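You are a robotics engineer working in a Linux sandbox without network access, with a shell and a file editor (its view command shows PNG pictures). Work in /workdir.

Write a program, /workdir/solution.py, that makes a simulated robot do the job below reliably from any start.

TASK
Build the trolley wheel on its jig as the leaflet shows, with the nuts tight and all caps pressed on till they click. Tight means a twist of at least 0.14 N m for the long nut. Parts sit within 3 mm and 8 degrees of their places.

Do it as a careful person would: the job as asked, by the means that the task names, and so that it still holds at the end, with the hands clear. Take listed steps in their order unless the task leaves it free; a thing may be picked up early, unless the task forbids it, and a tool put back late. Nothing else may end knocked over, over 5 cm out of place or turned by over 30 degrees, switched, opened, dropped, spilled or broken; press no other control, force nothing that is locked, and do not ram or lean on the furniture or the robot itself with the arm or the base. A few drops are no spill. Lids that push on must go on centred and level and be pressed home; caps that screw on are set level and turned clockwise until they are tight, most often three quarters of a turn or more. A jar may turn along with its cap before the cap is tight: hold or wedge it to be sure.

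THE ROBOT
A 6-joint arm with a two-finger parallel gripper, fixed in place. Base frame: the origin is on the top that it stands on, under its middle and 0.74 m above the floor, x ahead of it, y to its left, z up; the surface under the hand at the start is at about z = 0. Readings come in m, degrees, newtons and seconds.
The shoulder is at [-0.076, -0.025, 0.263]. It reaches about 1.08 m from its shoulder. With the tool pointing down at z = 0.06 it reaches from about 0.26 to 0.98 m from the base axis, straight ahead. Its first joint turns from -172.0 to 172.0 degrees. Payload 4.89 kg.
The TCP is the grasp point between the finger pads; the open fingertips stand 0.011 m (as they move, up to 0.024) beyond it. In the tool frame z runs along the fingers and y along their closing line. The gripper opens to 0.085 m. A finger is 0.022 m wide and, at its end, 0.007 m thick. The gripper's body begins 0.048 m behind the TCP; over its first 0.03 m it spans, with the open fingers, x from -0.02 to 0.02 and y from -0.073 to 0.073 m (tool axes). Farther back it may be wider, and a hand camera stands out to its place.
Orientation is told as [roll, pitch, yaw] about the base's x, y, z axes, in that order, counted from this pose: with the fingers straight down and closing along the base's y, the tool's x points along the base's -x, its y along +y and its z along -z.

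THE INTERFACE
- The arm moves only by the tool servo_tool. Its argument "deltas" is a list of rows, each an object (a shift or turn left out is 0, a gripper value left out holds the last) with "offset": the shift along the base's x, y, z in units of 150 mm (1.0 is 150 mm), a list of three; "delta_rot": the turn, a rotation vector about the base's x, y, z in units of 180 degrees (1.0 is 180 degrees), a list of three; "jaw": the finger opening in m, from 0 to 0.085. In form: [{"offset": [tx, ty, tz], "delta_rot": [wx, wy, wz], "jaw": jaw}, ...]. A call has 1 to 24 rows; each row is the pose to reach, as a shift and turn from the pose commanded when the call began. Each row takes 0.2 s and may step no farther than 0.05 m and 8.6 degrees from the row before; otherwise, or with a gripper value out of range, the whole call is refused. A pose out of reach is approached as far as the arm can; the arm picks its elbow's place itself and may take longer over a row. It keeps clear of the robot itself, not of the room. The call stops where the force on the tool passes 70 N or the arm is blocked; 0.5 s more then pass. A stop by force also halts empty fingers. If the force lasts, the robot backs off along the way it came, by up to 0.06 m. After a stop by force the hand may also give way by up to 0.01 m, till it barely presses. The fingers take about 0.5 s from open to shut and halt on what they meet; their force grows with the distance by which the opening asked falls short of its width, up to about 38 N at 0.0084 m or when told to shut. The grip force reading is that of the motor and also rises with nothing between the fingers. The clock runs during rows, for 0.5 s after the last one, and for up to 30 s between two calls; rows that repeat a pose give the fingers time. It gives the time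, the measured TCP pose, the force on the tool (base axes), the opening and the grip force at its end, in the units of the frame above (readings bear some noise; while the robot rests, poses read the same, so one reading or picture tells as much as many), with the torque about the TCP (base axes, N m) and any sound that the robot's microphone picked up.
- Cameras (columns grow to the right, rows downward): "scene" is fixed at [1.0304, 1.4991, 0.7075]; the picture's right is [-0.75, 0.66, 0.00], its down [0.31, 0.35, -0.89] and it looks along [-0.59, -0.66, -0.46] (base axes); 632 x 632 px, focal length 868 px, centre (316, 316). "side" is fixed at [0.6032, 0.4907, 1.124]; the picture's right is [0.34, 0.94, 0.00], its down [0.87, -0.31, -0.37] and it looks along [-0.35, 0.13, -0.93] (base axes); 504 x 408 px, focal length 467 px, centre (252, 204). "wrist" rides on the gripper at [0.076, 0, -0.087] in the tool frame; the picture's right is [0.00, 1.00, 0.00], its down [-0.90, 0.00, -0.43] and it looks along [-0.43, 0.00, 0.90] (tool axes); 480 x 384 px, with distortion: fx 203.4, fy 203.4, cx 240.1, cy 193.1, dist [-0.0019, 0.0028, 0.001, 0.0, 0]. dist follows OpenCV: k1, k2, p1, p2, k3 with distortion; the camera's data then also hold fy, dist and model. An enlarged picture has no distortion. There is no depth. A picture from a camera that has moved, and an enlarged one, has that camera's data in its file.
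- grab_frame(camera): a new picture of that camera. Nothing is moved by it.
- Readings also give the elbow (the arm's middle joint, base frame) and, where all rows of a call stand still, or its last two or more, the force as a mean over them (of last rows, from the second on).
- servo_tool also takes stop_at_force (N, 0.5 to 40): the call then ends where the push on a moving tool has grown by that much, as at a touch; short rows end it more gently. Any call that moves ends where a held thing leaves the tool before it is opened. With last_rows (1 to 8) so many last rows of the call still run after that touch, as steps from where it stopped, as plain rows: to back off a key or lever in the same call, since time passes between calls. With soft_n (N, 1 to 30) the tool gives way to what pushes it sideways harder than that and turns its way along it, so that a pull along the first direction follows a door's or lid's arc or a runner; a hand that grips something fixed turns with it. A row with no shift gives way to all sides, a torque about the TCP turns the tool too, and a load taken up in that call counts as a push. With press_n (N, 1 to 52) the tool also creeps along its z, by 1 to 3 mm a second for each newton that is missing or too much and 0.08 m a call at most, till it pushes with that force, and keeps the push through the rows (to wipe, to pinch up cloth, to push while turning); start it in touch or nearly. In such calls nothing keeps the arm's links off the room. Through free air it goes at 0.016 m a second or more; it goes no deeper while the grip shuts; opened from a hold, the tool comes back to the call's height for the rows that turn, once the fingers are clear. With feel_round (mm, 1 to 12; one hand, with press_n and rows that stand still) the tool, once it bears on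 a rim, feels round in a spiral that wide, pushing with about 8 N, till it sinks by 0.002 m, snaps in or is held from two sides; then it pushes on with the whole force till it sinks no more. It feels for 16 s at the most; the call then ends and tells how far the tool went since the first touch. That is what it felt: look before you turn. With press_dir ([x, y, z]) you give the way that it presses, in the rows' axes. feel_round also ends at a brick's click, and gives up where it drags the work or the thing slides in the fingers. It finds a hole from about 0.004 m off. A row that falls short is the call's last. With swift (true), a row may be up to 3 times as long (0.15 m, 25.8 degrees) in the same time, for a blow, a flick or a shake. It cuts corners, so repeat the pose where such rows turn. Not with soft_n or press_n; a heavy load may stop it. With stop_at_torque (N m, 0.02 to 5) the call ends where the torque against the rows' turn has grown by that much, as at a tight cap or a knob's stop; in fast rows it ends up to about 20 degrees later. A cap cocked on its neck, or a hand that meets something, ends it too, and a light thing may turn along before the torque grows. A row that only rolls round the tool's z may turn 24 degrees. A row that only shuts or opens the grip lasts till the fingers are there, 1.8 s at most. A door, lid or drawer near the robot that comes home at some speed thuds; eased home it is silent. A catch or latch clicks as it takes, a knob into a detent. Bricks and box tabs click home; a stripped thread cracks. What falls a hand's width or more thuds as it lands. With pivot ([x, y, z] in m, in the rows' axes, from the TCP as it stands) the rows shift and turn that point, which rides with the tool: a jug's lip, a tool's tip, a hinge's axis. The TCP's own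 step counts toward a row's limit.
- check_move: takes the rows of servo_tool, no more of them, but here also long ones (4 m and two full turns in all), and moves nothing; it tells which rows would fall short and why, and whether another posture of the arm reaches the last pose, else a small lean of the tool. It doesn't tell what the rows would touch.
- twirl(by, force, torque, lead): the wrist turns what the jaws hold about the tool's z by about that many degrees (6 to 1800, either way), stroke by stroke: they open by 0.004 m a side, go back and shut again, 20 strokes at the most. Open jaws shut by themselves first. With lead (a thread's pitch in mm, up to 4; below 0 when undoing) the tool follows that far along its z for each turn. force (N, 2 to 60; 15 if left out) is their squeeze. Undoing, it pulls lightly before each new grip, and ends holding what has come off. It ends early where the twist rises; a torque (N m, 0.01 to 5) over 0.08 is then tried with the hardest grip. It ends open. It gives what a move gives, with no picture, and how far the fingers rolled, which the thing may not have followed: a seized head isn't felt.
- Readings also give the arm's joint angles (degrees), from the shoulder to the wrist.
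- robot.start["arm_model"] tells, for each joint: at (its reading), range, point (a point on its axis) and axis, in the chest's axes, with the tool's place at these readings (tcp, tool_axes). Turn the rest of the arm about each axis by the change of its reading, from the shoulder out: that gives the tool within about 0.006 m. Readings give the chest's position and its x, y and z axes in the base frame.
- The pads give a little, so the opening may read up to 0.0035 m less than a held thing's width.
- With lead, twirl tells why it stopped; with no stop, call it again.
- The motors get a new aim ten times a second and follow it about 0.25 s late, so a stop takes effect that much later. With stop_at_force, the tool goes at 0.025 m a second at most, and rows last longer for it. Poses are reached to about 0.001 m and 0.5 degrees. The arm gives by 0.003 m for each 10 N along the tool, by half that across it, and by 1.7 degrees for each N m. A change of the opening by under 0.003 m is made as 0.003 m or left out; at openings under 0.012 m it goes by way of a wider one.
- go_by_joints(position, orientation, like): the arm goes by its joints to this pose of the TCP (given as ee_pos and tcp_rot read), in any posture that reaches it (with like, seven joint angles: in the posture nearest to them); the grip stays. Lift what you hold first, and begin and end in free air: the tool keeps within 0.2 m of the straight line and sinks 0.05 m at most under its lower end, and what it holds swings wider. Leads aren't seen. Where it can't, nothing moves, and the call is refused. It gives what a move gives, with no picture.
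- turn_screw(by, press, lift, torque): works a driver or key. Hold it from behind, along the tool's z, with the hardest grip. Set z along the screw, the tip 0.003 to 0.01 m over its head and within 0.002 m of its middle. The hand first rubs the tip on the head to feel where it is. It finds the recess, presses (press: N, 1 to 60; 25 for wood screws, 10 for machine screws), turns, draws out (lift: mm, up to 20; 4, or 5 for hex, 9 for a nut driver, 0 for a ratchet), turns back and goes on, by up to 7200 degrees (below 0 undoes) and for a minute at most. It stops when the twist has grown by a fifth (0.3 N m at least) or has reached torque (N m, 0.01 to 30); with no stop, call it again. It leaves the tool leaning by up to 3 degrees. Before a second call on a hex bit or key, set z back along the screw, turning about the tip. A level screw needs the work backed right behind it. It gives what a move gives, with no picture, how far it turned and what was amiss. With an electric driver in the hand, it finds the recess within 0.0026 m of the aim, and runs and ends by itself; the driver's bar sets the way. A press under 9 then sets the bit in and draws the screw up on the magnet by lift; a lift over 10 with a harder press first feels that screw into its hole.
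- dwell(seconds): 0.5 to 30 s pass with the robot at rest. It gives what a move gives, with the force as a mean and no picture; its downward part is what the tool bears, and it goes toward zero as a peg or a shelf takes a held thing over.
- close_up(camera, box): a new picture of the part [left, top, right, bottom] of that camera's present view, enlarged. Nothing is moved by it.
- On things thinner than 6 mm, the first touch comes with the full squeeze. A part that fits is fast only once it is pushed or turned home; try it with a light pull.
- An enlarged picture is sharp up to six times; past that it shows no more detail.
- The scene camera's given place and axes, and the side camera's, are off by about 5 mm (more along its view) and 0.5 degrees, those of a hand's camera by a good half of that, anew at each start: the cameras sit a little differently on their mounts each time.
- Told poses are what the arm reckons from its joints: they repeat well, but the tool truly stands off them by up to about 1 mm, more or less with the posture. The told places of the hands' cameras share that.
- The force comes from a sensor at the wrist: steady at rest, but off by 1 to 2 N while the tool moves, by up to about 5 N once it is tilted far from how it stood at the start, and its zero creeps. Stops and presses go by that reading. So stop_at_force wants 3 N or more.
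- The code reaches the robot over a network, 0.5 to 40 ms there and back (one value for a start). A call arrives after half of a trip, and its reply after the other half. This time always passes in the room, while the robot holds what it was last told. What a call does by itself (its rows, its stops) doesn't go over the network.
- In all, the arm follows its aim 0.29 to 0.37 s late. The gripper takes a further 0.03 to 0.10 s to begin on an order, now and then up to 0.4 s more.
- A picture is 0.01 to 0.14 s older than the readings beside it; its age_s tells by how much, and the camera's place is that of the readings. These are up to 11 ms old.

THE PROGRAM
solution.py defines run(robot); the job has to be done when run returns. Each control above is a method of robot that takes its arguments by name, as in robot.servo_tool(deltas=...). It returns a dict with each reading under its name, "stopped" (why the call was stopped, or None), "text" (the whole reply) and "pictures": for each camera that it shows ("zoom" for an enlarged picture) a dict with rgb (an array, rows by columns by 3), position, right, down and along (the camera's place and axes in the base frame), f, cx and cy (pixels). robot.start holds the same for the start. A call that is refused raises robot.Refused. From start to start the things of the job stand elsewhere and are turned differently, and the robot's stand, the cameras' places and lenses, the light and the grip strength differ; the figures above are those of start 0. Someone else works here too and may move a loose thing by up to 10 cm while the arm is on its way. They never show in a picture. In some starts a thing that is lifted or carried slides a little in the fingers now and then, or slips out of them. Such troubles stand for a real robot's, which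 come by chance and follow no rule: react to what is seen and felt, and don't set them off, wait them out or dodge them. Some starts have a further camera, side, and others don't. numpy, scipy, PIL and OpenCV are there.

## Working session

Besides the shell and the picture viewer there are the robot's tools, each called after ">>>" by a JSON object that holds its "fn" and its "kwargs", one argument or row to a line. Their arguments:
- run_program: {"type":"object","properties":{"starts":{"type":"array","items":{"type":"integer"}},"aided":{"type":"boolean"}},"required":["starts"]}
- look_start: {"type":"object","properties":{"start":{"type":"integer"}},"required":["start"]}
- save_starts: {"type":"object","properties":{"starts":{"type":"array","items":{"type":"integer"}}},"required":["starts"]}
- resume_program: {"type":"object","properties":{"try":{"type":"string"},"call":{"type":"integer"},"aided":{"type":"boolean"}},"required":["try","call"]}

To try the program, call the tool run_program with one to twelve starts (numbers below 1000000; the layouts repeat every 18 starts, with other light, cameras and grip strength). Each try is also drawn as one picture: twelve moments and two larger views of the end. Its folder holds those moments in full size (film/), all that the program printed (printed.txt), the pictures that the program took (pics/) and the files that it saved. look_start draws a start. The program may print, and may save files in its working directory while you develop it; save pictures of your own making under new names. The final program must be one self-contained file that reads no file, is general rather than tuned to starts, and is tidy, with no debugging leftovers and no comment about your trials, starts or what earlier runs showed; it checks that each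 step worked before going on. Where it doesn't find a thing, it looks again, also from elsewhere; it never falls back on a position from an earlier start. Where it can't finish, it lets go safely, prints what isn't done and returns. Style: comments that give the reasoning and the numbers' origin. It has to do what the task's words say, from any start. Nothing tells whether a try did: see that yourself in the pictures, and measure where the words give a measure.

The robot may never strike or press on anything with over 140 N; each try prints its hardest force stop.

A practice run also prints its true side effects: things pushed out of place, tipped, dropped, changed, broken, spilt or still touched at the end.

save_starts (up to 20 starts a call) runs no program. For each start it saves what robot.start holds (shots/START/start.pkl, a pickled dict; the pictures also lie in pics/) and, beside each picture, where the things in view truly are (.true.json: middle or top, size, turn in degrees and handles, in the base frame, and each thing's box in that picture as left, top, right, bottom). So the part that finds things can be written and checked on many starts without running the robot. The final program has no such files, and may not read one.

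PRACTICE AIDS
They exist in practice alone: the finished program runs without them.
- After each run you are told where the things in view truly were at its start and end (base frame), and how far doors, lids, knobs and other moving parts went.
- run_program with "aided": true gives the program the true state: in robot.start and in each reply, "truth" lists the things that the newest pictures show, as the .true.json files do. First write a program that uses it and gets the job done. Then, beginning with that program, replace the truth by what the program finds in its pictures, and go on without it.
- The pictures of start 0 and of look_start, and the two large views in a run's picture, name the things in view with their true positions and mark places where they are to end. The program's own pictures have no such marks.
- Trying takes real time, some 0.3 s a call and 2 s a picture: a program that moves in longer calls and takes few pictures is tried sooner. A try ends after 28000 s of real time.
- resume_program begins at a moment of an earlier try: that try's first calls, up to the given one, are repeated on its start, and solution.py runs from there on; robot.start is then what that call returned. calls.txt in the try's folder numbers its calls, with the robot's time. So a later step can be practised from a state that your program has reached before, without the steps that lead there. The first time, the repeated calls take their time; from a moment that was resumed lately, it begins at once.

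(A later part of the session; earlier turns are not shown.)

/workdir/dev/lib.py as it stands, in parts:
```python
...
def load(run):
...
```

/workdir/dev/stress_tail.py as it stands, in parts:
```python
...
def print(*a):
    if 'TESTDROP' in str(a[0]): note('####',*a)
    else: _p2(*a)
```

```bash
cd /workdir && cat src/70_job.py
```

```text
# ---------------------------------------------------------------- the leaflet's steps

# Heights of a part's foot over the bench, in mm: clear above what it goes on, surely threaded on,
# where it is let go, and where it is once its own step is done. The stack is hub 45.5, boss top
# 85.8, pin top 93 and stud tops 106.6. The last number is how far the fingers open to let go.
Levels = namedtuple("Levels", "above engaged release seat gap")
LEVELS = {
    HUB: Levels(101, 49, 45.5, 45.5, 14),
    BEARING: Levels(101, 90.2, 88, 77.8, 10),  # a push fit from 89 down
    SPACER: Levels(101, 89, 86, 75.3, 10),
    DOME: Levels(113, 87, 81.5, 48, 5),  # the finger in its hole has to stay above the boss
    TYRE: Levels(116, 62, 51, 41, 16),
    DISH: Levels(116, 103, 96, 66, 7),  # and here above the pin
    WASHER: Levels(115, 95, 83, 69.8, 5),
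    NUT: Levels(114, 102, 95, 72.9, 8),
    STUD_CAP: Levels(114, 102.5, 98.5, 97.4, 8),
    HUB_CAP: Levels(101, 83, 78.5, 77.8, 6),
}
BOSS_TOP, PIN_TOP = 85.8 * MM, 93 * MM
MIDDLE = np.zeros(2)
STEPS = ([(shape, MIDDLE) for shape in (HUB, BEARING, SPACER, BEARING, DOME, TYRE, DISH)]
         + [(shape, stud * MM) for shape in (WASHER, NUT, STUD_CAP) for stud in STUDS[[0, 2, 1, 3]]]  # crosswise
         + [(HUB_CAP, MIDDLE)])
TIGHT = 0.24  # N m: well over the 0.14 asked for, and half of what makes the fingers slip


class Job:
    """Works through the steps; each is a shape and its place off the wheel's axis."""

    def __init__(self, arm):
        self.arm, self.bench = arm, Bench(arm)
        self.hands = Hands(self.bench)
        self.done = 0  # how many of the steps
        self.wheel = self.bench.jig  # on the jig's axis at the bench's level, turned as the hub is

    def seat(self, step, level):
        return self.wheel @ shift(*step[1], level * MM)

    def sight_wheel(self):
        """Measure how the hub is turned; it has 5 degrees of play. Gives how far off the jig's axis
        it shows, which is the error of the camera from this pose."""
        arm, built = self.arm, self.bench.built
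        if not built:
            return np.zeros(3)
        hub, others = built[0], built[1:] + ([Thing(arm.held.shape, arm.pose @ arm.held.pose)] if arm.held else [])
        # Only the studs tell the turn. Caps hide them, but by then nothing turns the wheel any more.
        capped = any(other.shape in CAPS for other in others)
        centred = raised(self.bench.jig, hub.pose[2, 3])
        guesses = [hub.pose] if capped else [centred @ spin(yaw) for yaw in range(-6, 7, 2)]
        view = arm.look(self.wheel[:3, 3] + Z * 0.095, 0.055)
        pose, match = best_fit(view, HUB, guesses, 0.002, LEVEL_WAYS[:2 if capped else 3], others)
        trace("wheel", [view], HUB, pose, match, others)
        if match < 0.5 or apart(pose, hub.pose) > 0.0015:  # more than the camera errs by
            return np.zeros(3)
        change = self.wheel @ spin(wrap(yaw_of(pose) - yaw_of(hub.pose), 90)) @ inverse(self.wheel)
        self.wheel = change @ self.wheel
        for thing in built:
            thing.pose = change @ thing.pose
        return pose[:3, 3] - hub.pose[:3, 3]

    def make_room(self, step):
        """Move aside the small parts that the fingers couldn't get at once this part is on."""
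        bench, shape = self.bench, step[0]
        mounted = [Thing(shape, self.seat(step, LEVELS[shape].seat))]
        for thing in sorted(bench.loose, key=lambda thing: -thing.middle[2]):
            if thing in bench.loose and thing.shape.small and apart(thing.pose, bench.jig) < 0.2:
                options = [option for option in grasps(thing, slides=(0, -4, 4)) if option.cost < 3]
                out = apart(shift(*thing.middle), bench.jig) - shape.radius
                if out < thing.shape.size + 0.006 or (
                        out < 0.065 and next(bench.ranked(options, thing, mounted, 0.005), None) is None):
                    bench.pin_down(thing)
                    self.hands.set_aside(thing)

    def insert(self, step):
        """Thread the held part on and let it go. If it catches, measure again and try just beside."""
        arm, hands, (shape, _) = self.arm, self.hands, step
        levels = LEVELS[shape]

        def tool_for(goal, tool):
            part = tool @ arm.held.pose
            level = aligning(part[:3, 2], Z)
            if shape.symmetry == 90:
                level = spin(wrap(yaw_of(goal) - yaw_of(level @ part), 90)) @ level
            return shift(*goal[:3, 3]) @ level @ shift(*-part[:3, 3]) @ tool

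        # Where the fingers lack room, it is let go a little higher.
        tools = {(extra, yaw): tool_for(self.seat(step, levels.release + extra), spin(yaw) @ arm.aim)
                 for extra in np.arange(0, min(levels.engaged - levels.release, 9), 2)
                 for yaw in range(0, 360, 90 if shape.symmetry == 90 else 10)}
        option = self.bench.choose([Option(hands.leaning_cost(tool) + 3 * extra, tool, hands.width + 0.002, hands.width)
                                    for (extra, _), tool in tools.items()])
        if option is None:
            raise Trouble(f"there is no way to set the {shape.name} on")
        release = (option.tool @ arm.held.pose)[2, 3] / MM
        rise = (levels.above - release) * MM
        self.bench.travel(raised(option.tool, rise))
        for offset in ((0, 0), (0, 0), *circle_of(1.2 * MM, 4), *circle_of(2.2 * MM, 8)):
            hands.check_hold()
            # A large part or a leaning hand hides too much of the hub.
            error = self.sight_wheel() if shape.small and tilt_of(arm.aim) > 160 else np.zeros(3)
            tool = tool_for(shift(*error[:2] + offset) @ self.seat(step, release), arm.aim)
            arm.go([raised(tool, rise)], exact=True)
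            short = arm.feel(tool, stride=0.003)
            note("   insert", shape.name, "short %.1f" % (short * 1e3), "err", np.round(error * 1e3, 1), np.round(step_between(tool, arm.pose)[:3] * 1e3, 1), arm.force)
            if shape is BEARING and release + short / MM < levels.engaged + 6:
                # The second one drives the spacer ahead of it until it is on the pin itself.
                lowest = arm.tips[2] - short + MM
                short = arm.push(lowest, 55) - lowest + MM
                arm.aim = arm.pose
                note("   pushed", short, arm.force)
            elif shape.small and shape is not WASHER and release + short / MM > levels.engaged:
                arm.feel_round()  # its 8 N would tip a washer out of the fingers
                short = (arm.pose - tool)[2, 3]
                note("   felt round", np.round(step_between(tool, arm.pose)[:3] * 1e3, 1))
            if release + short / MM < levels.engaged:
                return hands.let_go(levels.gap * MM)
            arm.go([raised(tool, rise)], stride=0.012)
        raise Trouble(f"the {shape.name} wouldn't go on")

    def seen_on(self, step):
        """The part's pose if it is on its place or on the way down to it, else None."""
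        shape, bench, place = step[0], self.bench, self.seat(step, 0)
        low, high = LEVELS[shape].seat, max(LEVELS[shape].release, LEVELS[shape].seat + 4)
        views = bench.views_of(Thing(shape, self.seat(step, (low + high) / 2)), slack=(high - low) * MM / 4 + 0.004)
        others = [thing for thing in bench.built if thing.shape is not shape or apart(thing.pose, place) > 0.01]
        yaws = {NUT: range(0, 60, 10), HUB: (0, -4, 4)}.get(shape, (0,))
        # Each level gets a fit of its own: at a wrong one, rings are taken for their neighbours.
        first, _ = max((best_fit(views[0], shape, [self.seat(step, level) @ spin(yaw) for yaw in yaws], 0.002,
                                 ways(np.eye(3) * 0.003, np.eye(3) * 0.05), others)
                        for level in np.arange(low, high + 5, 3)), key=lambda fit: fit[1])
        pose, _ = triangulate(views, shape, first, others)
        freedom = ways(np.eye(3) * MM, np.eye(3) * 0.05)
        match = np.mean([best_fit(view, shape, [pose], MM, freedom, others)[1] for view in views])
        top = apply(pose, shape.skin[shape.skin[:, 2] > shape.height - 0.003])[None, ::5]
        colour = max(view.sample(bench.tinged(view, LOOKS[shape][0]), top).mean() for view in views)
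        trace("on", views, shape, pose, match, others)
        note("   on: colour %.2f depth %.1f off %.1f" % (colour, (first[2, 3] - pose[2, 3]) * 1e3, apart(pose, self.seat(step, 0)) * 1e3))
        # A part that is there matches 0.7 and more. What lies under its place matches less, or has
        # another colour, or is too low.
        there = (match > 0.6 and colour > 0.15 and apart(pose, place) < 0.004 + 0.03 * shape.size
                 and low - 4 < pose[2, 3] / MM < high + 8)
        return pose if there else None

    def press(self, point, opening, lowest, most, enough=0.0):
        """Push down on this point with the fingertips, unless they first touch as low as is enough.
        Gives the levels at which they touch and to which they get."""
        arm = self.arm
        tools = [tips_at(point + Z * 0.002, yaw, 0, opening) for yaw in ANY_YAW]
        option = self.bench.choose([Option(0, raised(tool, 0.012), opening, opening) for tool in tools])
        if option is None:
            raise Trouble("there is no way to press")
        self.bench.travel(option.tool, opening, exact=True)
        arm.feel(raised(option.tool, -0.02))
        touch = arm.tips[2]
        level = arm.push(lowest, most) if touch > enough else touch
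        note("   press touch %.1f level %.1f" % (touch * 1e3, level * 1e3), arm.heard)
        arm.go([raised(option.tool, 0.01)], stride=0.02)
        return touch, level

    def push_in(self, step, pose):
        """Each part drives the ones under it on. Shut fingers push it down to the pin's top. There
        a bearing can't tip any more, and fingers that straddle the pin take it on to the boss."""
        shape, last = step[0], self.bench.built[-1].shape is SPACER
        top, middle = pose[2, 3] + shape.height, self.wheel[:3, 3]
        if top > PIN_TOP + 0.003 and self.press(middle + Z * top, 0, PIN_TOP + MM, 64)[1] > PIN_TOP + 0.003:
            raise Trouble(f"the {shape.name} didn't go down the pin")
        if shape is SPACER:
            return
        # Half-open fingers yield under the load, so it is a fresh light touch that tells the level.
        enough = BOSS_TOP + (0.001 if last else 0.003)
        for _ in range(4):
            top, _ = self.press(middle + Z * PIN_TOP, 0.0195, BOSS_TOP + (-0.002 if last else MM), 64, enough)
            if top < enough:
                return
        if top > BOSS_TOP + 0.0025:
            raise Trouble("the bearing didn't go all the way in")

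    def click(self, step, pose):
        """Press a cap home with the shut fingers. It has to be heard, or be felt to sit that low;
        fingers that get 3 mm lower still have missed it."""
        shape = step[0]
        home = LEVELS[shape].seat * MM + shape.height
        _, level = self.press(apply(pose, Z * shape.height), 0, home - 0.003, 60)
        if level < home - 0.003 or ("snap" not in self.arm.heard and level > home + 0.0005):
            raise Trouble(f"the {shape.name} didn't click")

    def settle(self, step, pose):
        """A part that should have slid down by itself and hasn't is helped at its high side."""
        shape = step[0]
        for _ in range(4):
            rim = apply(pose, np.c_[circle_of({HUB: 17, TYRE: 88, WASHER: 9}.get(shape, 58) * MM, 24), np.zeros(24)])
            high = rim[np.argmax(rim[:, 2])]
            if high[2] < (LEVELS[shape].seat + 3) * MM:
                return
            thick = {HUB: 40, DISH: 3}.get(shape, shape.height / MM) * MM
            self.press(high + Z * thick, 0, LEVELS[shape].seat * MM + thick, 25)
            pose = self.seen_on(step)
            if pose is None:
                break
        raise Trouble(f"the {shape.name} doesn't sit right")

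    def surround(self, pose):
        """Bring the open fingers down beside a nut's flats, the tips above the boss and the flange."""
        arm, point = self.arm, np.r_[apply(pose, NUT.middle)[:2], max(pose[2, 3] + 0.016, 0.088)]
        yaw = arm.plane_yaw(point) + wrap(yaw_of(pose) - arm.plane_yaw(point), 60)
        tool = tips_at(point, yaw, 0, 0.017)
        self.bench.travel(raised(tool, 0.03), 0.027, exact=True)
        if arm.feel(tool) > 0.002:
            raise Trouble("the fingers didn't get round the nut")

    def tighten(self, step, pose, snug=False):
        """Run a nut down, centring anew every two turns, until it holds the twist."""
        arm = self.arm
        for _ in range(10):  # the M8 thread takes it down by 1.25 mm a turn
            self.surround(pose)
            if snug and pose[2, 3] < (LEVELS[NUT].seat + 2) * MM and self.holds_twist():
                return self.hands.let_go(0.009)
            snug = bool(arm.call("twirl", by=720, force=15, torque=0.2, lead=1.25)["stopped"])
            arm.aim = arm.pose
            arm.go([raised(arm.aim, 0.03)], 0.028, stride=0.012)
            self.sight_wheel()
            pose = self.seen_on(step)
            if pose is None:
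                break
        raise Trouble("a nut didn't get tight")

    def holds_twist(self):
        """Grip hard and turn clockwise in small steps; whether the twist comes up within 45 degrees."""
        arm, twists = self.arm, []
        zero = arm.twist
        if not 0.012 < arm.squeeze(0.017) < 0.021:
            raise Trouble("the fingers didn't find the nut")
        while len(twists) < 22 and max(twists, default=0) < TIGHT:
            arm.move([arm.aim @ spin(2)] * 2)
            twists.append(arm.twist - zero)
        note("   twist", np.round(twists, 2), "w %.1f" % (arm.opening * 1e3))
        return max(twists) >= TIGHT

    def mount(self, index):
        """One step of the leaflet. After a trouble, see first what is on the wheel and on the bench."""
        step, bench, (shape, _) = STEPS[index], self.bench, STEPS[index]
        finish = {BEARING: self.push_in, SPACER: self.push_in, NUT: self.tighten, STUD_CAP: self.click,
                  HUB_CAP: self.click}.get(shape, self.settle)
        for attempt in range(12):
            try:
                pose = None
                if attempt:
                    self.hands.free()
                    pose = self.seen_on(step)
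                if pose is None:
                    if attempt or not index:
                        bench.survey([later for later, _ in STEPS[index:]], shape if attempt else None)
                    if not shape.small:
                        self.make_room(step)
                    self.hands.fetch(shape)
                    self.insert(step)
                    pose = self.seen_on(step)
                if pose is None:
                    raise Trouble(f"the {shape.name} isn't on the wheel")
                finish(step, pose)
                break
            except Trouble as trouble:
                print(f"Trying again: {trouble}.")
        else:
            raise Trouble(f"the {shape.name} couldn't be mounted")
        if shape in (BEARING, SPACER):  # what it drove on is out of sight in the hub
            del bench.built[1:]
        bench.built.append(Thing(shape, self.seat(step, LEVELS[shape].seat)))
        self.sight_wheel()

    def check_nuts(self):
        """Tightening one nut may ease the others, and it turns the wheel to the end of its play:
        try them once more, then turn the wheel back by one of them."""
        arm, steps = self.arm, [step for step in STEPS if step[0] is NUT]
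        unchecked = steps[:3]  # the fourth was the last to be tightened
        for _ in range(12):
            try:
                step = (unchecked or steps)[0]
                pose = self.seen_on(step)
                self.sight_wheel()
                off = wrap(yaw_of(self.bench.jig) - yaw_of(self.wheel), 90)
                note("   wheel off", off)
                if pose is None:
                    raise Trouble("a nut isn't to be seen on its stud")
                if unchecked:
                    self.tighten(step, pose, snug=True)
                    unchecked.pop(0)
                elif abs(off) < 1.5:
                    return
                else:
                    self.surround(pose)
                    arm.squeeze(0.017)
                    # The arm gives by about a degree's worth before the wheel follows.
                    arm.move([self.wheel @ spin(off + np.sign(off)) @ inverse(self.wheel) @ arm.aim] * 3)
                    self.hands.let_go(0.009)
            except Trouble as trouble:
                print(f"Trying again: {trouble}.")
                with suppress(Trouble):
                    self.hands.free()
        print("A nut may be loose, or the wheel a little turned on its jig.")

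    def build(self):
        while self.done < len(STEPS):
            if STEPS[self.done][0] is STUD_CAP and STEPS[self.done - 1][0] is NUT:
                self.check_nuts()
            self.mount(self.done)
            self.done += 1


def begin(arm):
    """Find the jig and the rack, in a second and a third go if need be."""
    for _ in range(2):
        try:
            return Job(arm)
        except Trouble as trouble:
            print(f"Trying again: {trouble}.")
    return Job(arm)


def run(robot):
    arm, job = Arm(robot), None
    try:
        job = begin(arm)
        job.build()
    except Trouble as trouble:
        left = ", ".join(shape.name for shape, _ in STEPS[job.done if job else 0:])
        print(f"Stopped: {trouble}. Not mounted: {left}.")
        with suppress(Trouble):
            if job:
                job.hands.free()
    with suppress(Trouble):  # the hand ends well clear of the wheel
        arm.go([raised(arm.aim, max(0.25 - arm.aim[2, 3], 0))])
```

```bash
cd /workdir && cat src/20_shapes.py src/30_view.py
```

```text
# ---------------------------------------------------------------- the parts' shapes

class Shape:
    """A thing as the edges that a camera sees of it and as solids that hide edges or are in the way.

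    Sizes are given in mm. The origin is the middle of the foot and z is the thing's axis.
    """
    CELL = 0.1  # mm, the grid on which a solid's section is drawn

    def __init__(self, name, radius, height, symmetry=0):
        self.name, self.radius, self.height = name, radius * MM, height * MM
        self.symmetry = symmetry  # degrees after which it looks the same; 0 if it is round
        self.middle = np.array([0, 0, self.height / 2])
        self.size = np.hypot(self.radius, self.height / 2)
        self.small = self.size < 0.03
        self.points, self.tangents = np.zeros((0, 3)), np.zeros((0, 3))
        self.folds = np.zeros((0, 2, 3))  # a soft edge's two face normals; zero for a sharp one
        self.flanks, self.solids = np.zeros((0, 6)), []

    def _edge(self, points, tangents, folds=0.0):
        self.points = np.vstack([self.points, points * MM])
        self.tangents = np.vstack([self.tangents, tangents])
        self.folds = np.vstack([self.folds, np.broadcast_to(folds, (len(points), 2, 3))])

    def _section(self, polygon):
        cell = max(self.CELL, np.ptp(polygon) / 1500)
        low = polygon.min(0) - 2 * cell
        corners = np.round((polygon - low) / cell).astype(np.int32)
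        grid = cv2.fillPoly(np.zeros(corners.max(0)[::-1] + 3, np.uint8), [corners], 1)
        grid = cv2.erode(grid, np.ones((3, 3), np.uint8)) > 0

        def contains(a, b):
            col = np.clip((a / MM - low[0]) / cell + 0.5, 0, grid.shape[1] - 1).astype(int)
            row = np.clip((b / MM - low[1]) / cell + 0.5, 0, grid.shape[0] - 1).astype(int)
            return grid[row, col]
        return contains

    def rings(self, circles, at=((0, 0),), faces=((0, 0), (0, 0))):
        """Circular edges, each as (radius, height)."""
        for x, y in at:
            for radius, z in circles:
                out = np.pad(circle_of(1, int(np.clip(16 * radius ** 0.5, 24, 96))), ((0, 0), (0, 1)))
                folds = np.stack([outward * out + up * Z for outward, up in faces], 1)
                self._edge([x, y, z] + radius * out, np.cross(Z, out), folds)
        return self

    def lathe(self, profile, at=((0, 0),)):
        """A turned solid from its (radius, height) profile."""
        contains = self._section(np.array(profile, float))
        for x, y in at:
            self.solids.append(lambda p, x=x * MM, y=y * MM:
                               contains(np.hypot(p[..., 0] - x, p[..., 1] - y), p[..., 2]))
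        return self

    def outline(self, profile, at=((0, 0),)):
        """A smooth stretch of a profile, which shows as an edge only where it turns out of sight."""
        profile = np.array(profile, float)
        runs = np.diff(profile, axis=0)
        lengths = np.linalg.norm(runs, axis=1)
        normals = runs[:, ::-1] * [1, -1] / lengths[:, None]
        for start, run, length, normal in zip(profile, runs, lengths, normals):
            count = int(np.clip(length, 1, 10))
            for radius, z in start + run * (np.arange(count)[:, None] + 0.5) / count:
                self.flanks = np.vstack([self.flanks, *([*np.array([x, y, radius, z]) * MM, *normal] for x, y in at)])
        for corner, before, after in zip(profile[1:], normals, normals[1:]):
            self.rings([corner], at, (before, after))
        return self

    def line(self, a, b, count):
        a, b = np.array(a, float), np.array(b, float)
        along = np.linspace(0.12, 0.88, count)[:, None]
        self._edge(a + along * (b - a), np.tile((b - a) / np.linalg.norm(b - a), (count, 1)))

    def prism(self, polygon, bottom, top, levels=(), uprights=0, count=8):
        """An extruded solid, with edges round it at these levels."""
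        polygon = np.array(polygon, float)
        contains = self._section(polygon)
        self.solids.append(lambda p: contains(p[..., 0], p[..., 1])
                           & (p[..., 2] > (bottom + 0.1) * MM) & (p[..., 2] < (top - 0.1) * MM))
        for a, b in zip(polygon, np.roll(polygon, 1, 0)):
            for z in levels:
                self.line([*a, z], [*b, z], count)
            if uprights:
                self.line([*a, bottom], [*a, top], uprights)
        return self

    def contains(self, points):
        inside = np.linalg.norm(points - self.middle, axis=-1) < self.size
        near = points[inside]
        inside[inside] = np.any([solid(near) for solid in self.solids], axis=0)
        return inside

    @cached_property
    def skin(self):
        """Points all over the surface, at least 1 mm apart."""
        step = max(MM, self.size / 45)
        across = np.arange(-self.radius, self.radius + step, step)
        up = np.arange(self.height - 0.3 * MM, 0, -step)
        grid = np.stack(np.meshgrid(across, across, up), -1)
        solid = self.contains(grid)
        return grid[solid & ~binary_erosion(solid)]

    def edges(self, eye):
        """Edge points and their directions for an eye at this place in the thing's own frame."""
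        facing = np.einsum("pfk,pk->pf", self.folds, eye - self.points)
        seen = facing.prod(1) <= 0
        points, tangents = [self.points[seen]], [self.tangents[seen]]
        # A flank's silhouette is where its normal is square to the line of sight.
        x, y, radius, z, out, up = self.flanks.T
        with np.errstate(divide="ignore", invalid="ignore"):
            cosine = (out * radius - up * (eye[2] - z)) / (out * np.hypot(eye[0] - x, eye[1] - y))
        seen = np.abs(cosine) < 1
        for side in (1, -1):
            angle = np.arctan2(eye[1] - y, eye[0] - x) + side * np.arccos(np.clip(cosine, -1, 1))
            point = np.c_[x + radius * np.cos(angle), y + radius * np.sin(angle), z][seen]
            tangent = np.cross(np.c_[out * np.cos(angle), out * np.sin(angle), up][seen], point - eye)
            points.append(point)
            tangents.append(tangent / np.linalg.norm(tangent, axis=1, keepdims=True))
        return np.vstack(points), np.vstack(tangents)


def circle_of(radius, count):
    angles = np.linspace(0, 2 * np.pi, count, endpoint=False)
    return radius * np.c_[np.cos(angles), np.sin(angles)]


def rectangle(x, y):
    return [(-x, -y), (x, -y), (x, y), (-x, y)]


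def tube(inner, outer, height, chamfer):
    return [(inner + chamfer, 0), (outer - chamfer, 0), (outer, chamfer), (outer, height - chamfer),
            (outer - chamfer, height), (inner + chamfer, height), (inner, height - chamfer), (inner, chamfer)]


# All sizes come from circles and lines fitted to calibrated close-ups of the things.
STUDS = circle_of(44, 4)

JIG = Shape("jig", 85, 93, 90)
for _quarter in range(4):  # the yellow blocks; the slots between them lie along x and y
    _block = [(30, -16.3, 0), (45.7, -30.2, 0), (55, 0, 0), (45.7, 30.2, 0), (30, 16.3, 0)]
    JIG.prism(apply(spin(45 + 90 * _quarter), _block)[:, :2], 44, 54.5, [54.5])
JIG.prism(circle_of(83.5, 4), 0, 13).lathe([(0, 0), (30, 0), (30, 36), (56, 36), (56, 44), (0, 44)])
JIG.lathe([(0, 44), (6, 44), (6, 90.5), (4.4, 93), (0, 93)]).rings([(4.4, 93)])

RACK = Shape("washer rack", 115, 24, 180).prism(rectangle(67.5, 93), 0, 8, [8], count=20)
RACK.lathe([(0, 8), (7, 8), (7, 17), (4, 17), (4, 24), (0, 24)], [(-45.5, y) for y in (-73, -25, 23, 71)])

STAND = Shape("robot's plate", 280, 125).prism([(-120, -220), (160, -220), (160, 140), (-120, 140)], 80, 125)

# The room that the leaflet may take up: its foot is along x and it leans back by 31 degrees.
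LEAFLET = Shape("leaflet", 500, 300)
LEAFLET.solids.append(lambda p: (np.abs(p[..., 0]) < 0.36) & (p[..., 1] > 0.6 * p[..., 2]) & (p[..., 1] < 0.25))

HUB = Shape("hub", 56, 61, 90)
HUB.lathe([(6.2, 6), (20, 6), (20, 11), (56, 11), (56, 17), (55.4, 17.6), (20, 17.6), (20, 38.8), (18.8, 40),
           (15.4, 40), (14.2, 38.8), (14.2, 6.5), (6.2, 6.5)]).rings([(55.4, 17.6), (18.8, 40), (15.4, 40)])
HUB.lathe([(0, 17), (4, 17), (4, 59.5), (3, 61), (0, 61)], STUDS).outline([(4, 30), (4, 59)], STUDS)
HUB.rings([(3, 61)], STUDS)

BEARING = Shape("bearing", 14, 8).lathe(tube(6.1, 14, 8, 0.6)).outline([(14, 1), (14, 7)])
for _face, _seal in ((0, 0.9), (8, 7.1)):  # seen flatter than 1 in 2, the rings on a face run together
    BEARING.rings([(13.4, _face)]).rings([(12.3, _face), (11.6, _seal), (8.4, _seal), (7.7, _face), (6.8, _face)],
                                         faces=((1, 2), (1, -2)))

SPACER = Shape("spacer", 9.5, 18).lathe(tube(6.3, 9.5, 18, 0.7)).outline([(9.5, 1), (9.5, 17)])
SPACER.rings([(8.8, 18), (7, 18), (9.5, 17.3), (9.5, 0.7), (8.8, 0), (7, 0)])

WASHER = Shape("washer", 11, 3).lathe(tube(4.5, 11, 3, 0.7)).rings([(10.3, 3), (5.2, 3), (10.3, 0), (5.2, 0)])

DISH = Shape("upper rim half", 75, 18, 90)
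DISH.lathe([(20.4, 0), (64, 0), (65.7, 2), (65.7, 15), (74, 15), (75, 16), (75, 18), (62.5, 18), (62.5, 3), (20.4, 3)])
DISH.rings([(20.4, 3), (62.5, 18), (74.7, 18)]).rings([(4.75, 3)], STUDS)

DOME = Shape("lower rim half", 75, 18, 90)
DOME.lathe([(20.4, 18), (64.4, 18), (67, 15.2), (67, 3), (75, 3), (75, 0), (63, 0), (63, 15), (20.4, 15)])
DOME.rings([(20.4, 18), (64.4, 18), (74.7, 3)]).rings([(4.75, 18)], STUDS)

_TYRE = [(78.9, 44), (76.3, 40), (69.5, 40), (67.7, 38), (67.5, 12), (69.5, 10), (76.3, 10), (78.9, 6), (88.5, 0),
         (102, 5.5), (107.2, 13.5), (110, 25), (107.2, 36.5), (102, 44.5), (88.5, 50), (78.9, 44)]
TYRE = Shape("tyre", 110, 50).lathe(_TYRE).outline(_TYRE).rings([(76.3, 40), (78.9, 44), (67.7, 38)])

NUT = Shape("long nut", 9.8, 24, 60).prism(circle_of(17 / 3 ** 0.5, 6), 0, 24, [0, 24], 12)
NUT.rings([(4.3, 24), (4.3, 0)])

_CAP = [(8.5, 0.3)] + [(8.5 * np.cos(t), 11.7 + 5.5 * np.sin(t)) for t in np.linspace(0, np.pi / 2, 9)]
STUD_CAP = Shape("stud cap", 8.5, 17.2).lathe([(0, 0), (8.5, 0), *_CAP]).outline(_CAP)
STUD_CAP.rings([(4.3, 0), (8.5, 0.3), (8.5, 8.7)])

_DOME = [(22.4 * t, 24 - 3.8 * t ** 2) for t in np.linspace(1, 0, 6)]
HUB_CAP = Shape("hub cap", 23.7, 24).lathe([(0, 0), (23.7, 0), (23.7, 17), *_DOME]).outline([(23.7, 1), (23.7, 17)])
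HUB_CAP.rings([(20.2, 0), (21.2, 0), (23.7, 0.3), (23.7, 17), (22.4, 20.2)])
CAPS = (STUD_CAP, HUB_CAP)


# ---------------------------------------------------------------- fitting shapes to pictures

def fingertip_reach(opening):
    """How far the fingertips stand beyond the TCP: they swing on 57 mm links from 11 mm when
    open to 24 mm when shut."""
    return np.sqrt(0.05715 ** 2 - (opening / 2 - 0.0057) ** 2) - 0.0328


def in_fingers(points, opening):
    """Which points (tool frame) lie in the pads, their thicker backs or the linkage behind."""
    x, out = np.abs(points[..., 0]), np.abs(points[..., 1]) - opening / 2
    back = fingertip_reach(opening) - points[..., 2]
    finger = (x < 0.012) & (out > -0.0005) & (back > -0.001) & (out < np.where(back > 0.005, 0.016, 0.009))
    return finger | ((x < 0.02) & (back > 0.037) & (out > (0.037 - back) / 2) & (out < 0.04))


class View:
    """One picture, with the hand's state when it was taken."""

    def __init__(self, picture, tool, opening, mount):
        self.rgb, self.tool, self.opening = picture["rgb"], tool, opening
        self.f, self.centre = picture["f"], np.array([picture["cx"], picture["cy"]]) - 0.5
        axes = np.c_[picture["right"], picture["down"], picture["along"]]
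        self.told = shift(*picture["position"]) @ turn(Rotation.from_matrix(axes).as_rotvec())
        self.remount(mount)
        self._slopes = {}

    def remount(self, mount):
        self.pose = self.told @ nudged(np.eye(4), mount)
        self.eye = self.pose[:3, 3]

    def project(self, points):
        local = (points - self.eye) @ self.pose[:3, :3]
        return self.centre + self.f * local[..., :2] / np.maximum(local[..., 2:], 1e-6)

    def on_level(self, pixels, z):
        """Where the pixels' lines of sight come to this height."""
        pixels = np.asarray(pixels, float)
        rays = np.concatenate([(pixels - self.centre) / self.f, np.ones_like(pixels[..., :1])], -1)
        rays = rays @ self.pose[:3, :3].T
        return self.eye + rays * (z - self.eye[2]) / rays[..., 2:]

    def pixel_size(self, point):
        return np.linalg.norm(point - self.eye) / self.f

    def shows(self, points, margin=4):
        pixels = self.project(points)
        return np.all((pixels > margin) & (pixels < np.array(self.rgb.shape[1::-1]) - margin), axis=-1)

    def sample(self, image, points):
        """An image of this picture's size, read at a grid of points; zero outside."""
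        return cv2.remap(image, self.project(points).astype(np.float32), None, cv2.INTER_LINEAR)

    def slope(self, pixels, normals, blur):
        """The colour's change across an edge at these pixels, in units of the picture's grain."""
        if blur not in self._slopes:
            image = cv2.GaussianBlur(np.sqrt(self.rgb + np.float32(20)), (0, 0), blur)
            slopes = cv2.Sobel(image, -1, 1, 0), cv2.Sobel(image, -1, 0, 1)
            grain = np.median(np.linalg.norm(slopes[0][::3, ::3], axis=-1)) + 0.1 / blur
            self._slopes[blur] = [slope / grain for slope in slopes]
        dx, dy = (cv2.remap(slope, pixels.astype(np.float32), None, cv2.INTER_LINEAR) for slope in self._slopes[blur])
        normals = normals.astype(np.float32)
        across = dx * normals[..., :1] + dy * normals[..., 1:]
        along = dx * normals[..., 1:] - dy * normals[..., :1]
        # An edge that runs another way doesn't count.
        return np.maximum(np.sqrt((across ** 2).sum(-1)) - np.sqrt((along ** 2).sum(-1)), 0)

    def visible_edges(self, shape, pose, others=()):
        """The shape's unhidden edge points (own frame), with their pixels and normals there."""
        points, tangents = shape.edges(apply(inverse(pose), self.eye))
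        world = apply(pose, points)
        sight = self.eye - world
        sight /= np.linalg.norm(sight, axis=1, keepdims=True)
        rays = world[:, None] + sight[:, None] * np.geomspace(0.0006, 0.09, 36)[:, None]
        hidden = in_fingers(apply(inverse(self.tool), rays), self.opening)
        for other, place in ((shape, pose), *others):
            hidden |= other.contains(apply(inverse(place), rays))
        keep = self.shows(world) & ~hidden.any(1)
        pixels = self.project(world[keep])
        run = self.project(apply(pose, points + tangents * 1e-5)[keep]) - pixels
        run /= np.linalg.norm(run, axis=1, keepdims=True) + 1e-12
        return points[keep], pixels, run[:, ::-1] * [-1, 1]

    def nearest_edges(self, pixels, normals, reach):
        """How far along each normal the picture's edge lies, and how sure that edge is (0 to 1)."""
        steps = np.arange(-reach - 0.5, reach + 0.6, 0.5)
        slope = self.slope(pixels[:, None] + steps[:, None] * normals[:, None], normals[:, None], 1.0)
        peak = (slope[:, 1:-1] >= slope[:, :-2]) & (slope[:, 1:-1] > slope[:, 2:])
        sure = peak * np.clip((slope[:, 1:-1] - 1.5) / (slope[:, 1:-1] + 2), 0, 1)
        best = np.argmax(sure * np.exp(-0.5 * (steps[1:-1] / reach) ** 2), axis=1)
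        rows = np.arange(len(best))
        before, at, after = (slope[rows, best + k] for k in range(3))
        vertex = np.clip(0.5 * (before - after) / np.minimum(before - 2 * at + after, -1e-6), -0.5, 0.5)
        return steps[best + 1] + 0.5 * vertex, sure[rows, best]


def search(view, shape, guesses, span, axes=(X, Y), others=(), count=3):
    """The poses whose edges lie best on the picture's, each guess being slid along two axes."""
    pixel = view.pixel_size(guesses[0][:3, 3])
    stride = max(1.5 * pixel, span / 14)
    blur = float(np.clip(np.round(stride / pixel) / 2 + 0.5, 1, 4))
    line = np.arange(-np.ceil(span / stride), np.ceil(span / stride) + 1) * stride
    slides = np.stack(np.meshgrid(line, line), -1).reshape(-1, 2) @ np.array(axes)
    found = []
    for guess in guesses:
        points, _, normals = view.visible_edges(shape, guess, others)
        if len(points) < 20:
            continue
        every = len(points) // 200 + 1
        slope = view.slope(view.project(apply(guess, points[::every]) + slides[:, None]), normals[::every], blur)
        score = (slope / (slope + 4)).mean(1).reshape(len(line), -1)
        tops = np.flatnonzero(score >= cv2.dilate(score, np.ones((3, 3), np.uint8)))
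        found += [(score.flat[k], shift(*slides[k]) @ guess) for k in tops]
    best = [pose for _, pose in sorted(found, key=lambda item: -item[0])[:count]]
    if stride > 2 * pixel:  # edges that run close together are easily taken for each other
        best = [fine for pose in best for fine in search(view, shape, [pose], 2.5 * stride, axes, others, 1)]
    return best


def refine(view, shape, pose, freedom, others=(), reaches=(5, 4, 3, 2, 2, 1.5)):
    """Pull the shape's edges onto the picture's edges, from so many pixels away.

    Each row of freedom is a way that the pose may change (shift, turn; base axes), as long as
    it plausibly does. Gives the pose and the share of edges that match.
    """
    freedom, strayed = np.array(freedom, float), np.zeros(len(freedom))
    for reach in reaches:
        points, pixels, normals = view.visible_edges(shape, pose, others)
        if len(points) < 20:
            return pose, 0.0
        gap, sure = view.nearest_edges(pixels, normals, reach)
        moves = [view.project(apply(nudged(pose, way * 1e-3), points)) - pixels for way in freedom]
        slope = np.stack([(move * normals).sum(1) * 1e3 for move in moves], 1)
        # An edge is good to half a pixel; neighbours share their errors, so ten count as one.
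        weight = 0.1 * sure / (1 + (gap / (0.35 * reach)) ** 2) / 0.5 ** 2
        step = np.linalg.solve(slope.T @ (slope * weight[:, None]) + np.eye(len(freedom)),
                               slope.T @ (gap * weight) - strayed)
        pose, strayed = nudged(pose, step @ freedom), strayed + step
    return pose, float(np.mean(np.minimum(2 * sure, 1) * (np.abs(gap) < 1.2)))


def ways(shifts=(), turns=()):
    """Rows of freedom for a fit."""
    return [np.r_[way, 0, 0, 0] for way in shifts] + [np.r_[0, 0, 0, way] for way in turns]


LEVEL_WAYS = ways([X * 0.01, Y * 0.01], [Z * 0.2])
ALL_WAYS = ways(np.eye(3) * 0.01, np.eye(3) * 0.2)


def best_fit(view, shape, guesses, span, freedom, others=(), slides=(X, Y)):
    """The best pose within a span of the guesses, and its match. The others may hide edges."""
    fits = [refine(view, shape, start, freedom, others) for start in search(view, shape, guesses, span, slides, others)]
    return max(fits, key=lambda fit: fit[1], default=(guesses[0], 0.0))


def askew_fit(view, shape, middle, span, others, most):
    """The best fit among all attitudes that are tilted by up to so many degrees."""
    guesses = []
    for tilt in range(0, most + 1, 15):
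        # Tilted, its middle is at least this high, and so nearer along the line of sight.
        height = max(middle[2], shape.radius * np.sin(tilt * DEG) + shape.height / 2 * abs(np.cos(tilt * DEG)))
        guesses += [shift(*view.on_level(view.project(middle), height)) @ spin(way) @ turn(X * tilt * DEG)
                    @ spin(roll) @ shift(*-shape.middle) for roll in ((0, 30) if shape is NUT else (0,))
                    for way in np.linspace(0, 360, int(24 * np.sin(tilt * DEG)) + 1, endpoint=False)]
    fits = [(guesses[0], 0.0)]
    for start in search(view, shape, guesses, span, others=others, count=8):
        rough, _ = refine(view, shape, start, ALL_WAYS, others, (14, 11, 8, 6, 4))
        rolls = [rough @ spin(roll) for roll in range(0, shape.symmetry or 1, 5)]
        fits.append(best_fit(view, shape, rolls, 0.002, ALL_WAYS, others))
    return max(fits, key=lambda fit: fit[1])


def triangulate(views, shape, pose, others=()):
    """A pose from the first view, put right in depth by the second. Gives it and its match there."""
    sight = apply(pose, shape.middle) - views[0].eye
    sight /= np.linalg.norm(sight)
    aside = np.cross(sight, views[1].eye - views[0].eye)
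    aside *= 0.25 / np.linalg.norm(aside)  # across both lines of sight it is off far less
    second, match = best_fit(views[1], shape, [pose], 0.01, ALL_WAYS, others, (sight, aside))
    rays = [apply(fit, shape.middle) - view.eye for fit, view in zip((pose, second), views)]
    first, other = np.linalg.lstsq(np.c_[rays[0], -rays[1]], views[1].eye - views[0].eye, rcond=None)[0]
    middle = (views[0].eye + first * rays[0] + views[1].eye + other * rays[1]) / 2
    pose = nudged(pose, step_between(pose, second) / 2)
    return shift(*middle - apply(pose, shape.middle)) @ pose, match
```

```bash
cd /workdir && python3 - <<E
import pickle,glob,numpy as np
np.set_printoptions(precision=3,suppress=True,linewidth=150)
for s in sorted(int(p.split('/')[1]) for p in glob.glob('shots/*/start.pkl')):
    d=pickle.load(open(f'shots/{s}/start.pkl','rb'))
    ax=np.array(d['arm_model']['point'][0][:2])+d['chest position'][:2]
    p=np.array(d['ee_pos'])
    print(s,s%18,p,d['tcp_rot'],d['joint angles'],'r %.3f'%np.linalg.norm(p[:2]-ax),'chest',d['chest position'])
d=pickle.load(open('shots/66/start.pkl','rb'))
print(d['arm_model'])
E
cat runs/051_start66/calls.txt | cut -c1-600; cat runs/051_start66/printed.txt
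```

```text
0 0 [-0.154  0.421  0.339] [-0.1, 0.0, -0.1] [100.4, -3.4, 0.0, 109.0, 105.6, 90.0, 100.5] r 0.472 chest [-0.0, -0.0002, 0.2631]
1 1 [-0.027  0.644  0.312] [0.0, 0.0, 0.1] [85.8, 21.8, 0.0, 83.5, 105.3, 90.0, 85.7] r 0.650 chest [-0.0, -0.0, 0.263]
2 2 [0.571 0.274 0.317] [0.1, 0.0, -0.1] [14.8, 12.3, 0.0, 95.5, 107.8, 89.9, 14.9] r 0.580 chest [-0.0001, -0.0001, 0.2629]
3 3 [-0.169  0.572  0.366] [0.0, 0.0, 0.0] [99.2, 15.7, 0.0, 83.8, 99.5, 90.0, 99.2] r 0.616 chest [0.0002, 0.0, 0.263]
4 4 [0.201 0.608 0.326] [0.1, 0.0, 0.0] [64.5, 17.8, 0.0, 86.9, 104.8, 90.0, 64.5] r 0.624 chest [-0.0002, 0.0001, 0.2631]
5 5 [-0.143  0.516  0.279] [-0.2, 0.1, -0.1] [97.5, 11.0, 0.0, 103.0, 113.8, 89.9, 97.5] r 0.555 chest [-0.0001, -0.0, 0.2629]
6 6 [0.034 0.553 0.308] [0.1, 0.0, 0.0] [78.7, 9.2, 0.0, 100.6, 109.8, 90.0, 78.7] r 0.553 chest [0.0, -0.0001, 0.2631]
7 7 [-0.102  0.437  0.287] [0.0, 0.1, 0.0] [93.6, -1.7, 0.0, 115.6, 113.9, 89.9, 93.5] r 0.466 chest [-0.0002, -0.0001, 0.263]
8 8 [0.386 0.32  0.364] [0.0, 0.1, -0.1] [27.4, -6.3, 0.0, 108.0, 101.6, 90.0, 27.5] r 0.457 chest [-0.0001, -0.0001, 0.263]
9 9 [-0.046  0.568  0.287] [0.0, 0.0, 0.0] [87.1, 13.4, 0.0, 98.7, 112.1, 90.0, 87.1] r 0.578 chest [-0.0001, -0.0001, 0.2632]
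10 10 [0.422 0.446 0.335] [0.0, 0.0, 0.0] [37.4, 11.0, 0.0, 94.3, 105.2, 90.0, 37.4] r 0.575 chest [0.0, -0.0001, 0.2631]
11 11 [-0.215  0.577  0.302] [0.0, 0.0, -0.1] [103.4, 20.7, 0.0, 86.5, 107.3, 90.0, 103.5] r 0.639 chest [-0.0001, -0.0, 0.2632]
12 12 [0.348 0.33  0.363] [-0.1, 0.1, 0.1] [31.0, -9.0, 0.0, 110.4, 101.3, 90.1, 31.0] r 0.438 chest [0.0, 0.0, 0.2629]
13 13 [0.059 0.494 0.301] [0.0, 0.0, 0.0] [74.4, 1.6, 0.0, 110.2, 111.8, 90.0, 74.5] r 0.495 chest [-0.0001, -0.0001, 0.263]
14 14 [-0.187  0.466  0.295] [0.0, 0.0, 0.0] [103.3, 6.4, 0.0, 105.8, 112.2, 90.0, 103.3] r 0.528 chest [0.0001, -0.0001, 0.2629]
15 15 [-0.16   0.537  0.374] [0.0, 0.0, 0.0] [98.9, 10.6, 0.0, 88.8, 99.4, 90.0, 98.9] r 0.581 chest [-0.0, -0.0, 0.2629]
16 16 [0.302 0.349 0.286] [-0.1, 0.0, 0.2] [36.9, -7.6, 0.0, 121.0, 113.4, 90.0, 36.7] r 0.425 chest [0.0, 0.0001, 0.2631]
17 17 [0.395 0.224 0.337] [0.0, 0.0, 0.0] [14.3, -13.6, 0.0, 118.0, 104.4, 90.0, 14.3] r 0.403 chest [0.0, 0.0002, 0.2631]
30 12 [0.355 0.297 0.375] [0.0, 0.0, -0.1] [26.6, -12.3, 0.0, 111.3, 98.9, 90.0, 26.7] r 0.419 chest [-0.0002, 0.0, 0.2631]
48 12 [-0.21   0.491  0.375] [0.0, 0.0, 0.0] [104.9, 7.8, 0.0, 92.1, 99.9, 90.0, 104.9] r 0.560 chest [-0.0, -0.0001, 0.263]
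66 12 [-0.249  0.38   0.33 ] [0.0, 0.0, 0.0] [113.2, -0.5, 0.0, 107.8, 107.3, 90.0, 113.2] r 0.489 chest [0.0001, -0.0001, 0.2629]
84 12 [0.356 0.4   0.303] [0.0, 0.0, 0.0] [37.9, 1.8, 0.0, 109.5, 111.4, 90.0, 37.9] r 0.497 chest [-0.0, -0.0001, 0.2629]
102 12 [0.232 0.364 0.322] [0.0, 0.1, -0.2] [45.2, -13.0, 0.0, 119.8, 106.7, 89.9, 45.4] r 0.402 chest [-0.0, -0.0, 0.2629]
120 12 [0.483 0.355 0.305] [0.0, 0.0, 0.0] [26.0, 9.2, 0.0, 101.1, 110.2, 90.0, 26.0] r 0.552 chest [0.0001, 0.0001, 0.2629]
138 12 [0.358 0.323 0.36 ] [0.0, 0.0, 0.1] [29.5, -8.9, 0.0, 110.8, 101.9, 90.0, 29.4] r 0.439 chest [-0.0001, 0.0002, 0.263]
156 12 [-0.189  0.507  0.306] [0.0, 0.0, 0.0] [102.5, 10.8, 0.0, 98.9, 109.7, 90.0, 102.5] r 0.565 chest [-0.0001, -0.0001, 0.2629]
174 12 [0.397 0.387 0.333] [0.0, 0.0, 0.0] [33.8, 2.6, 0.0, 104.1, 106.8, 90.0, 33.8] r 0.513 chest [0.0, 0.0001, 0.2629]
{'at': [113.2, -0.53, 0.0, 107.79, 107.27, 90.01, 113.18], 'range': [[-170.0, 170.0], [-95.0, 112.0], [0.0, 0.0], [2.0, 164.0], [-66.0, 273.0], [-170.0, 170.0], [-175.0, 175.0]], 'point': [[0.06, 0.0, 0.0], [-0.0668, -0.0544, 0.0], [-0.0668, -0.0544, 0.0], [0.0551, -0.0064, 0.425], [-0.0924, 0.3377, 0.3087], [-0.2091, 0.2877, 0.3087], [-0.2485, 0.3796, 0.2088]], 'axis': [[0.0, 0.0, 1.0], [-0.9191, -0.394, 0.0], [0.0, 0.0, 0.0], [-0.9191, -0.394, 0.0], [0.9191, 0.394, 0.0], [0.394, -0.9191, -0.0002], [0.0001, 0.0003, -1.0]], 'slides': [False, False, False, False, False, False, False], 'tcp': [-0.2485, 0.3796, 0.0667], 'tool_axes': [[-1.0, -0.0004, -0.0001], [-0.0004, 1.0, 0.0003], [0.0001, 0.0003, -1.0]]}
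1 0.0 s grab_frame
2 0.9 s servo_tool
3 1.8 s servo_tool
4 2.7 s servo_tool
5 3.5 s servo_tool
Trying again: the arm didn't get to [-0.249  0.38   0.38 ]: out of reach.
Trying again: the arm didn't get to [-0.248  0.38   0.38 ]: out of reach.
Stopped: the arm didn't get to [-0.248  0.379  0.38 ]: out of reach. Not mounted: hub, bearing, spacer, bearing, lower rim half, tyre, upper rim half, washer, washer, washer, washer, long nut, long nut, long nut, long nut, stud cap, stud cap, stud cap, stud cap, hub cap.
```

```bash
cd /workdir && cat dev/lib.py dev/t.py dev/mk.sh dev/res.sh dev/final.sh; ls dev
```

```text
import glob,pickle,sys
_src=''.join(open(f).read() for f in sorted(glob.glob('/workdir/src/*.py')))
exec(compile(_src,'src','exec'))
from mont import mont
def overlay(view,shape,pose,others=(),scale=1,im=None,col=(0,255,0)):
    if im is None: im=cv2.resize(view.rgb,None,fx=scale,fy=scale,interpolation=cv2.INTER_CUBIC)
    if pose is None: return im
    _,px,_=view.visible_edges(shape,pose,others)
    for u,v in (px+.5)*scale-.5: cv2.circle(im,(int(round(u*16)),int(round(v*16))),10,col,-1,cv2.LINE_AA,4)
    return im
np.set_printoptions(suppress=True,linewidth=200,precision=3)
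SH={s.name:s for s in (JIG,RACK,STAND,LEAFLET,*HOLDS)}
def load(run):
    out={}
    with open(f'/workdir/runs/{run}/log.pkl','rb') as f:
        while True:
            try: e=pickle.load(f)
            except EOFError: break
            vs=[]
            for d in e['views']:
                v=View(dict(d,rgb=cv2.imdecode(d['rgb'],1)),d['tool'],d['w'],np.zeros(6)); v.pose=d['pose']; v.eye=v.pose[:3,3]; vs.append(v)
            e['views']=vs; e['shape']=SH[e['shape']]; e['others']=[(SH[n],p) for n,p in e['others']]; out[e['n']]=e
    return out
def fmt(p): return f'{np.round(p[:3,3]*1e3,1).tolist()} yaw {yaw_of(p):.1f} tilt {tilt_of(p):.1f}'
def trace(*a,**k): pass
def note(*a,**k): pass
class FakeArm(Arm):
    def __init__(s,axis): s.axis=axis; s.aim=s.pose=tool_pose([0.2,0.5,0.2],60); s.held=None; s.opening=0.085
    def reaches(s,c): return True
def bench_of(run,n):
    d=pickle.load(open(f'/workdir/runs/{run}/state{n}.pkl','rb'))
    b=Bench.__new__(Bench); b.arm=FakeArm(d['axis']); b.tried=[]; b.refuted=[]
    for k in('jig','frame','front','wood'): setattr(b,k,d[k])
    for k in('fixed','built','loose'): setattr(b,k,[Thing(SH[n],p) for n,p in d[k]])
    return b
from lib import *
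L=load('049_start41'); b=bench_of('049_start41',1)
k=0
for n,e in L.items():
    if e['tag']=='inspect' and k<8:
        k+=1; b.views_of=lambda *a,**kw:e['views']; b.loose=[]
        f=b.inspect(Thing(e['shape'],shift(0.003,0.002)@e['pose']),[e['shape']]); print(e['shape'].name,f and round(apart(f.pose,e['pose'])*1e3,2))
# a dry run of the edited moves with an arm that only follows
class Dry(FakeArm):
    force=np.zeros(3); camera=shift(0.076,0,-0.087)
    def move(s,c,jaw=None,stride=0.04,**o): s.path(c,stride); s.aim=s.pose=c[-1]
    def call(s,*a,**k): return {'stopped':None}
b=bench_of('049_start41',8); b.arm=Dry(b.arm.axis); h=Hands(b); h.check_hold=lambda:None; b.pin_down=lambda t:None
def grasp(t,o): b.travel(b.withdrawn(o.tool,o.opening,0.03),o.opening); b.arm.aim=b.arm.pose=o.tool; b.loose.remove(t); b.arm.held=Thing(t.shape,inverse(o.tool)@o.part.pose); h.width=b.arm.opening=o.width
h.grasp=grasp
for p in (shift(0.2,0.405,0.0085)@turn(X*np.pi/2),shift(0.23,0.512,0.0775)@turn(X*np.pi/2)):
    t=Thing(NUT,p); b.loose.append(t)
    try: h.drag(t); print('dragged')
    except Trouble as x: print(x)
    try: print(fmt(h.set_aside(t).pose))
    except Trouble as x: print(x)
#!/bin/bash
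cd /workdir; cat src/*.py dev/hooks.py dev/$1.py > solution.py; python3 -m py_compile solution.py
#!/bin/bash
# dev/res.sh <run> <state name> <script>: a solution.py that goes on from a saved state
cd /workdir; cat src/*.py dev/hooks.py dev/full.py > solution.py
python3 - "$1" "$2" >> solution.py <<'P'
import sys,base64
print("import base64\nSTATE=pickle.loads(base64.b64decode(%r))"%base64.b64encode(open(f'/workdir/runs/{sys.argv[1]}/state{sys.argv[2]}.pkl','rb').read()))
print("FIRST=%s"%(sys.argv[2] if sys.argv[2].isdigit() else 0))
P
cat dev/$3.py >> solution.py; echo 'def run(robot): guarded(test,restore(robot,STATE))' >> solution.py; python3 -m py_compile solution.py
grep "=== step $2 " runs/$1/trace.txt; tail -1 runs/$1/calls.txt
#!/bin/bash
cd /workdir; cat src/*.py | grep -vE '^\s+(trace|note)\(' | python3 -c "import sys;sys.stdout.write(sys.stdin.read().rstrip()+'\n')" > solution.py; python3 -m py_compile solution.py
base0.py
cal0.py
col0.py
drops.py
ed.py
exp1.py
exp10.py
exp11.py
exp12.py
exp13.py
exp14.py
exp15.py
exp16.py
exp17.py
exp18.py
exp19.py
exp2.py
exp20.py
exp3.py
exp4.py
exp5.py
exp6.py
exp7.py
exp8.py
exp9.py
final.sh
ftest.py
full.py
goon.py
hooks.py
hooks2.py
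jig0.py
lib.py
lint.py
meas0.py
meas1.py
meas2.py
meas3.py
mk.sh
mont.py
orth0.py
orth1.py
orth2.py
rect0.py
res.sh
resid.py
slips.py
st.sh
stress.py
stress_tail.py
t.py
v.py
wash.py
wtest.py
x_common.py
```

```bash
cd /workdir && ls runs/051_start66 runs/051_start66/* shots/66/pics | head -50; cat > solution.py <<'E'
def run(robot):
    print(robot.start["text"][:1500])
    rows=[{"offset":[0,0,0.025/0.15],"delta_rot":[0,0,0],"jaw":0.085},{"offset":[0,0,0.05/0.15],"delta_rot":[0,0,0],"jaw":0.085}]
    print(robot.check_move(deltas=rows))
    r=robot.servo_tool(deltas=rows)
    print(r["text"][:1500]); print(r["stopped"])
    for d in ([1,0,0],[-1,0,0],[0,1,0],[0,-1,0],[0,0,-1],[0,0,1],[1,1,1]):
        print(d, robot.check_move(deltas=[{"offset":[x*0.05/0.15 for x in d]}]))
E
```

```text
runs/051_start66/calls.txt
runs/051_start66/film.png
runs/051_start66/printed.txt
runs/051_start66/solution.py

runs/051_start66:
calls.txt
film
film.png
pics
printed.txt
solution.py

runs/051_start66/film:
00_0s.png
01_0s.png
02_0s.png
03_0s.png
04_0s.png
05_0s.png
06_4s.png
07_4s.png
08_4s.png
09_4s.png
10_4s.png
11_4s.png

runs/051_start66/pics:
000_scene.json
000_scene.png
000_side.json
000_side.png
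000_wrist.json
000_wrist.png
001_wrist.json
001_wrist.png

shots/66/pics:
000_scene.json
000_scene.png
000_side.json
000_side.png
000_wrist.json
000_wrist.png
```

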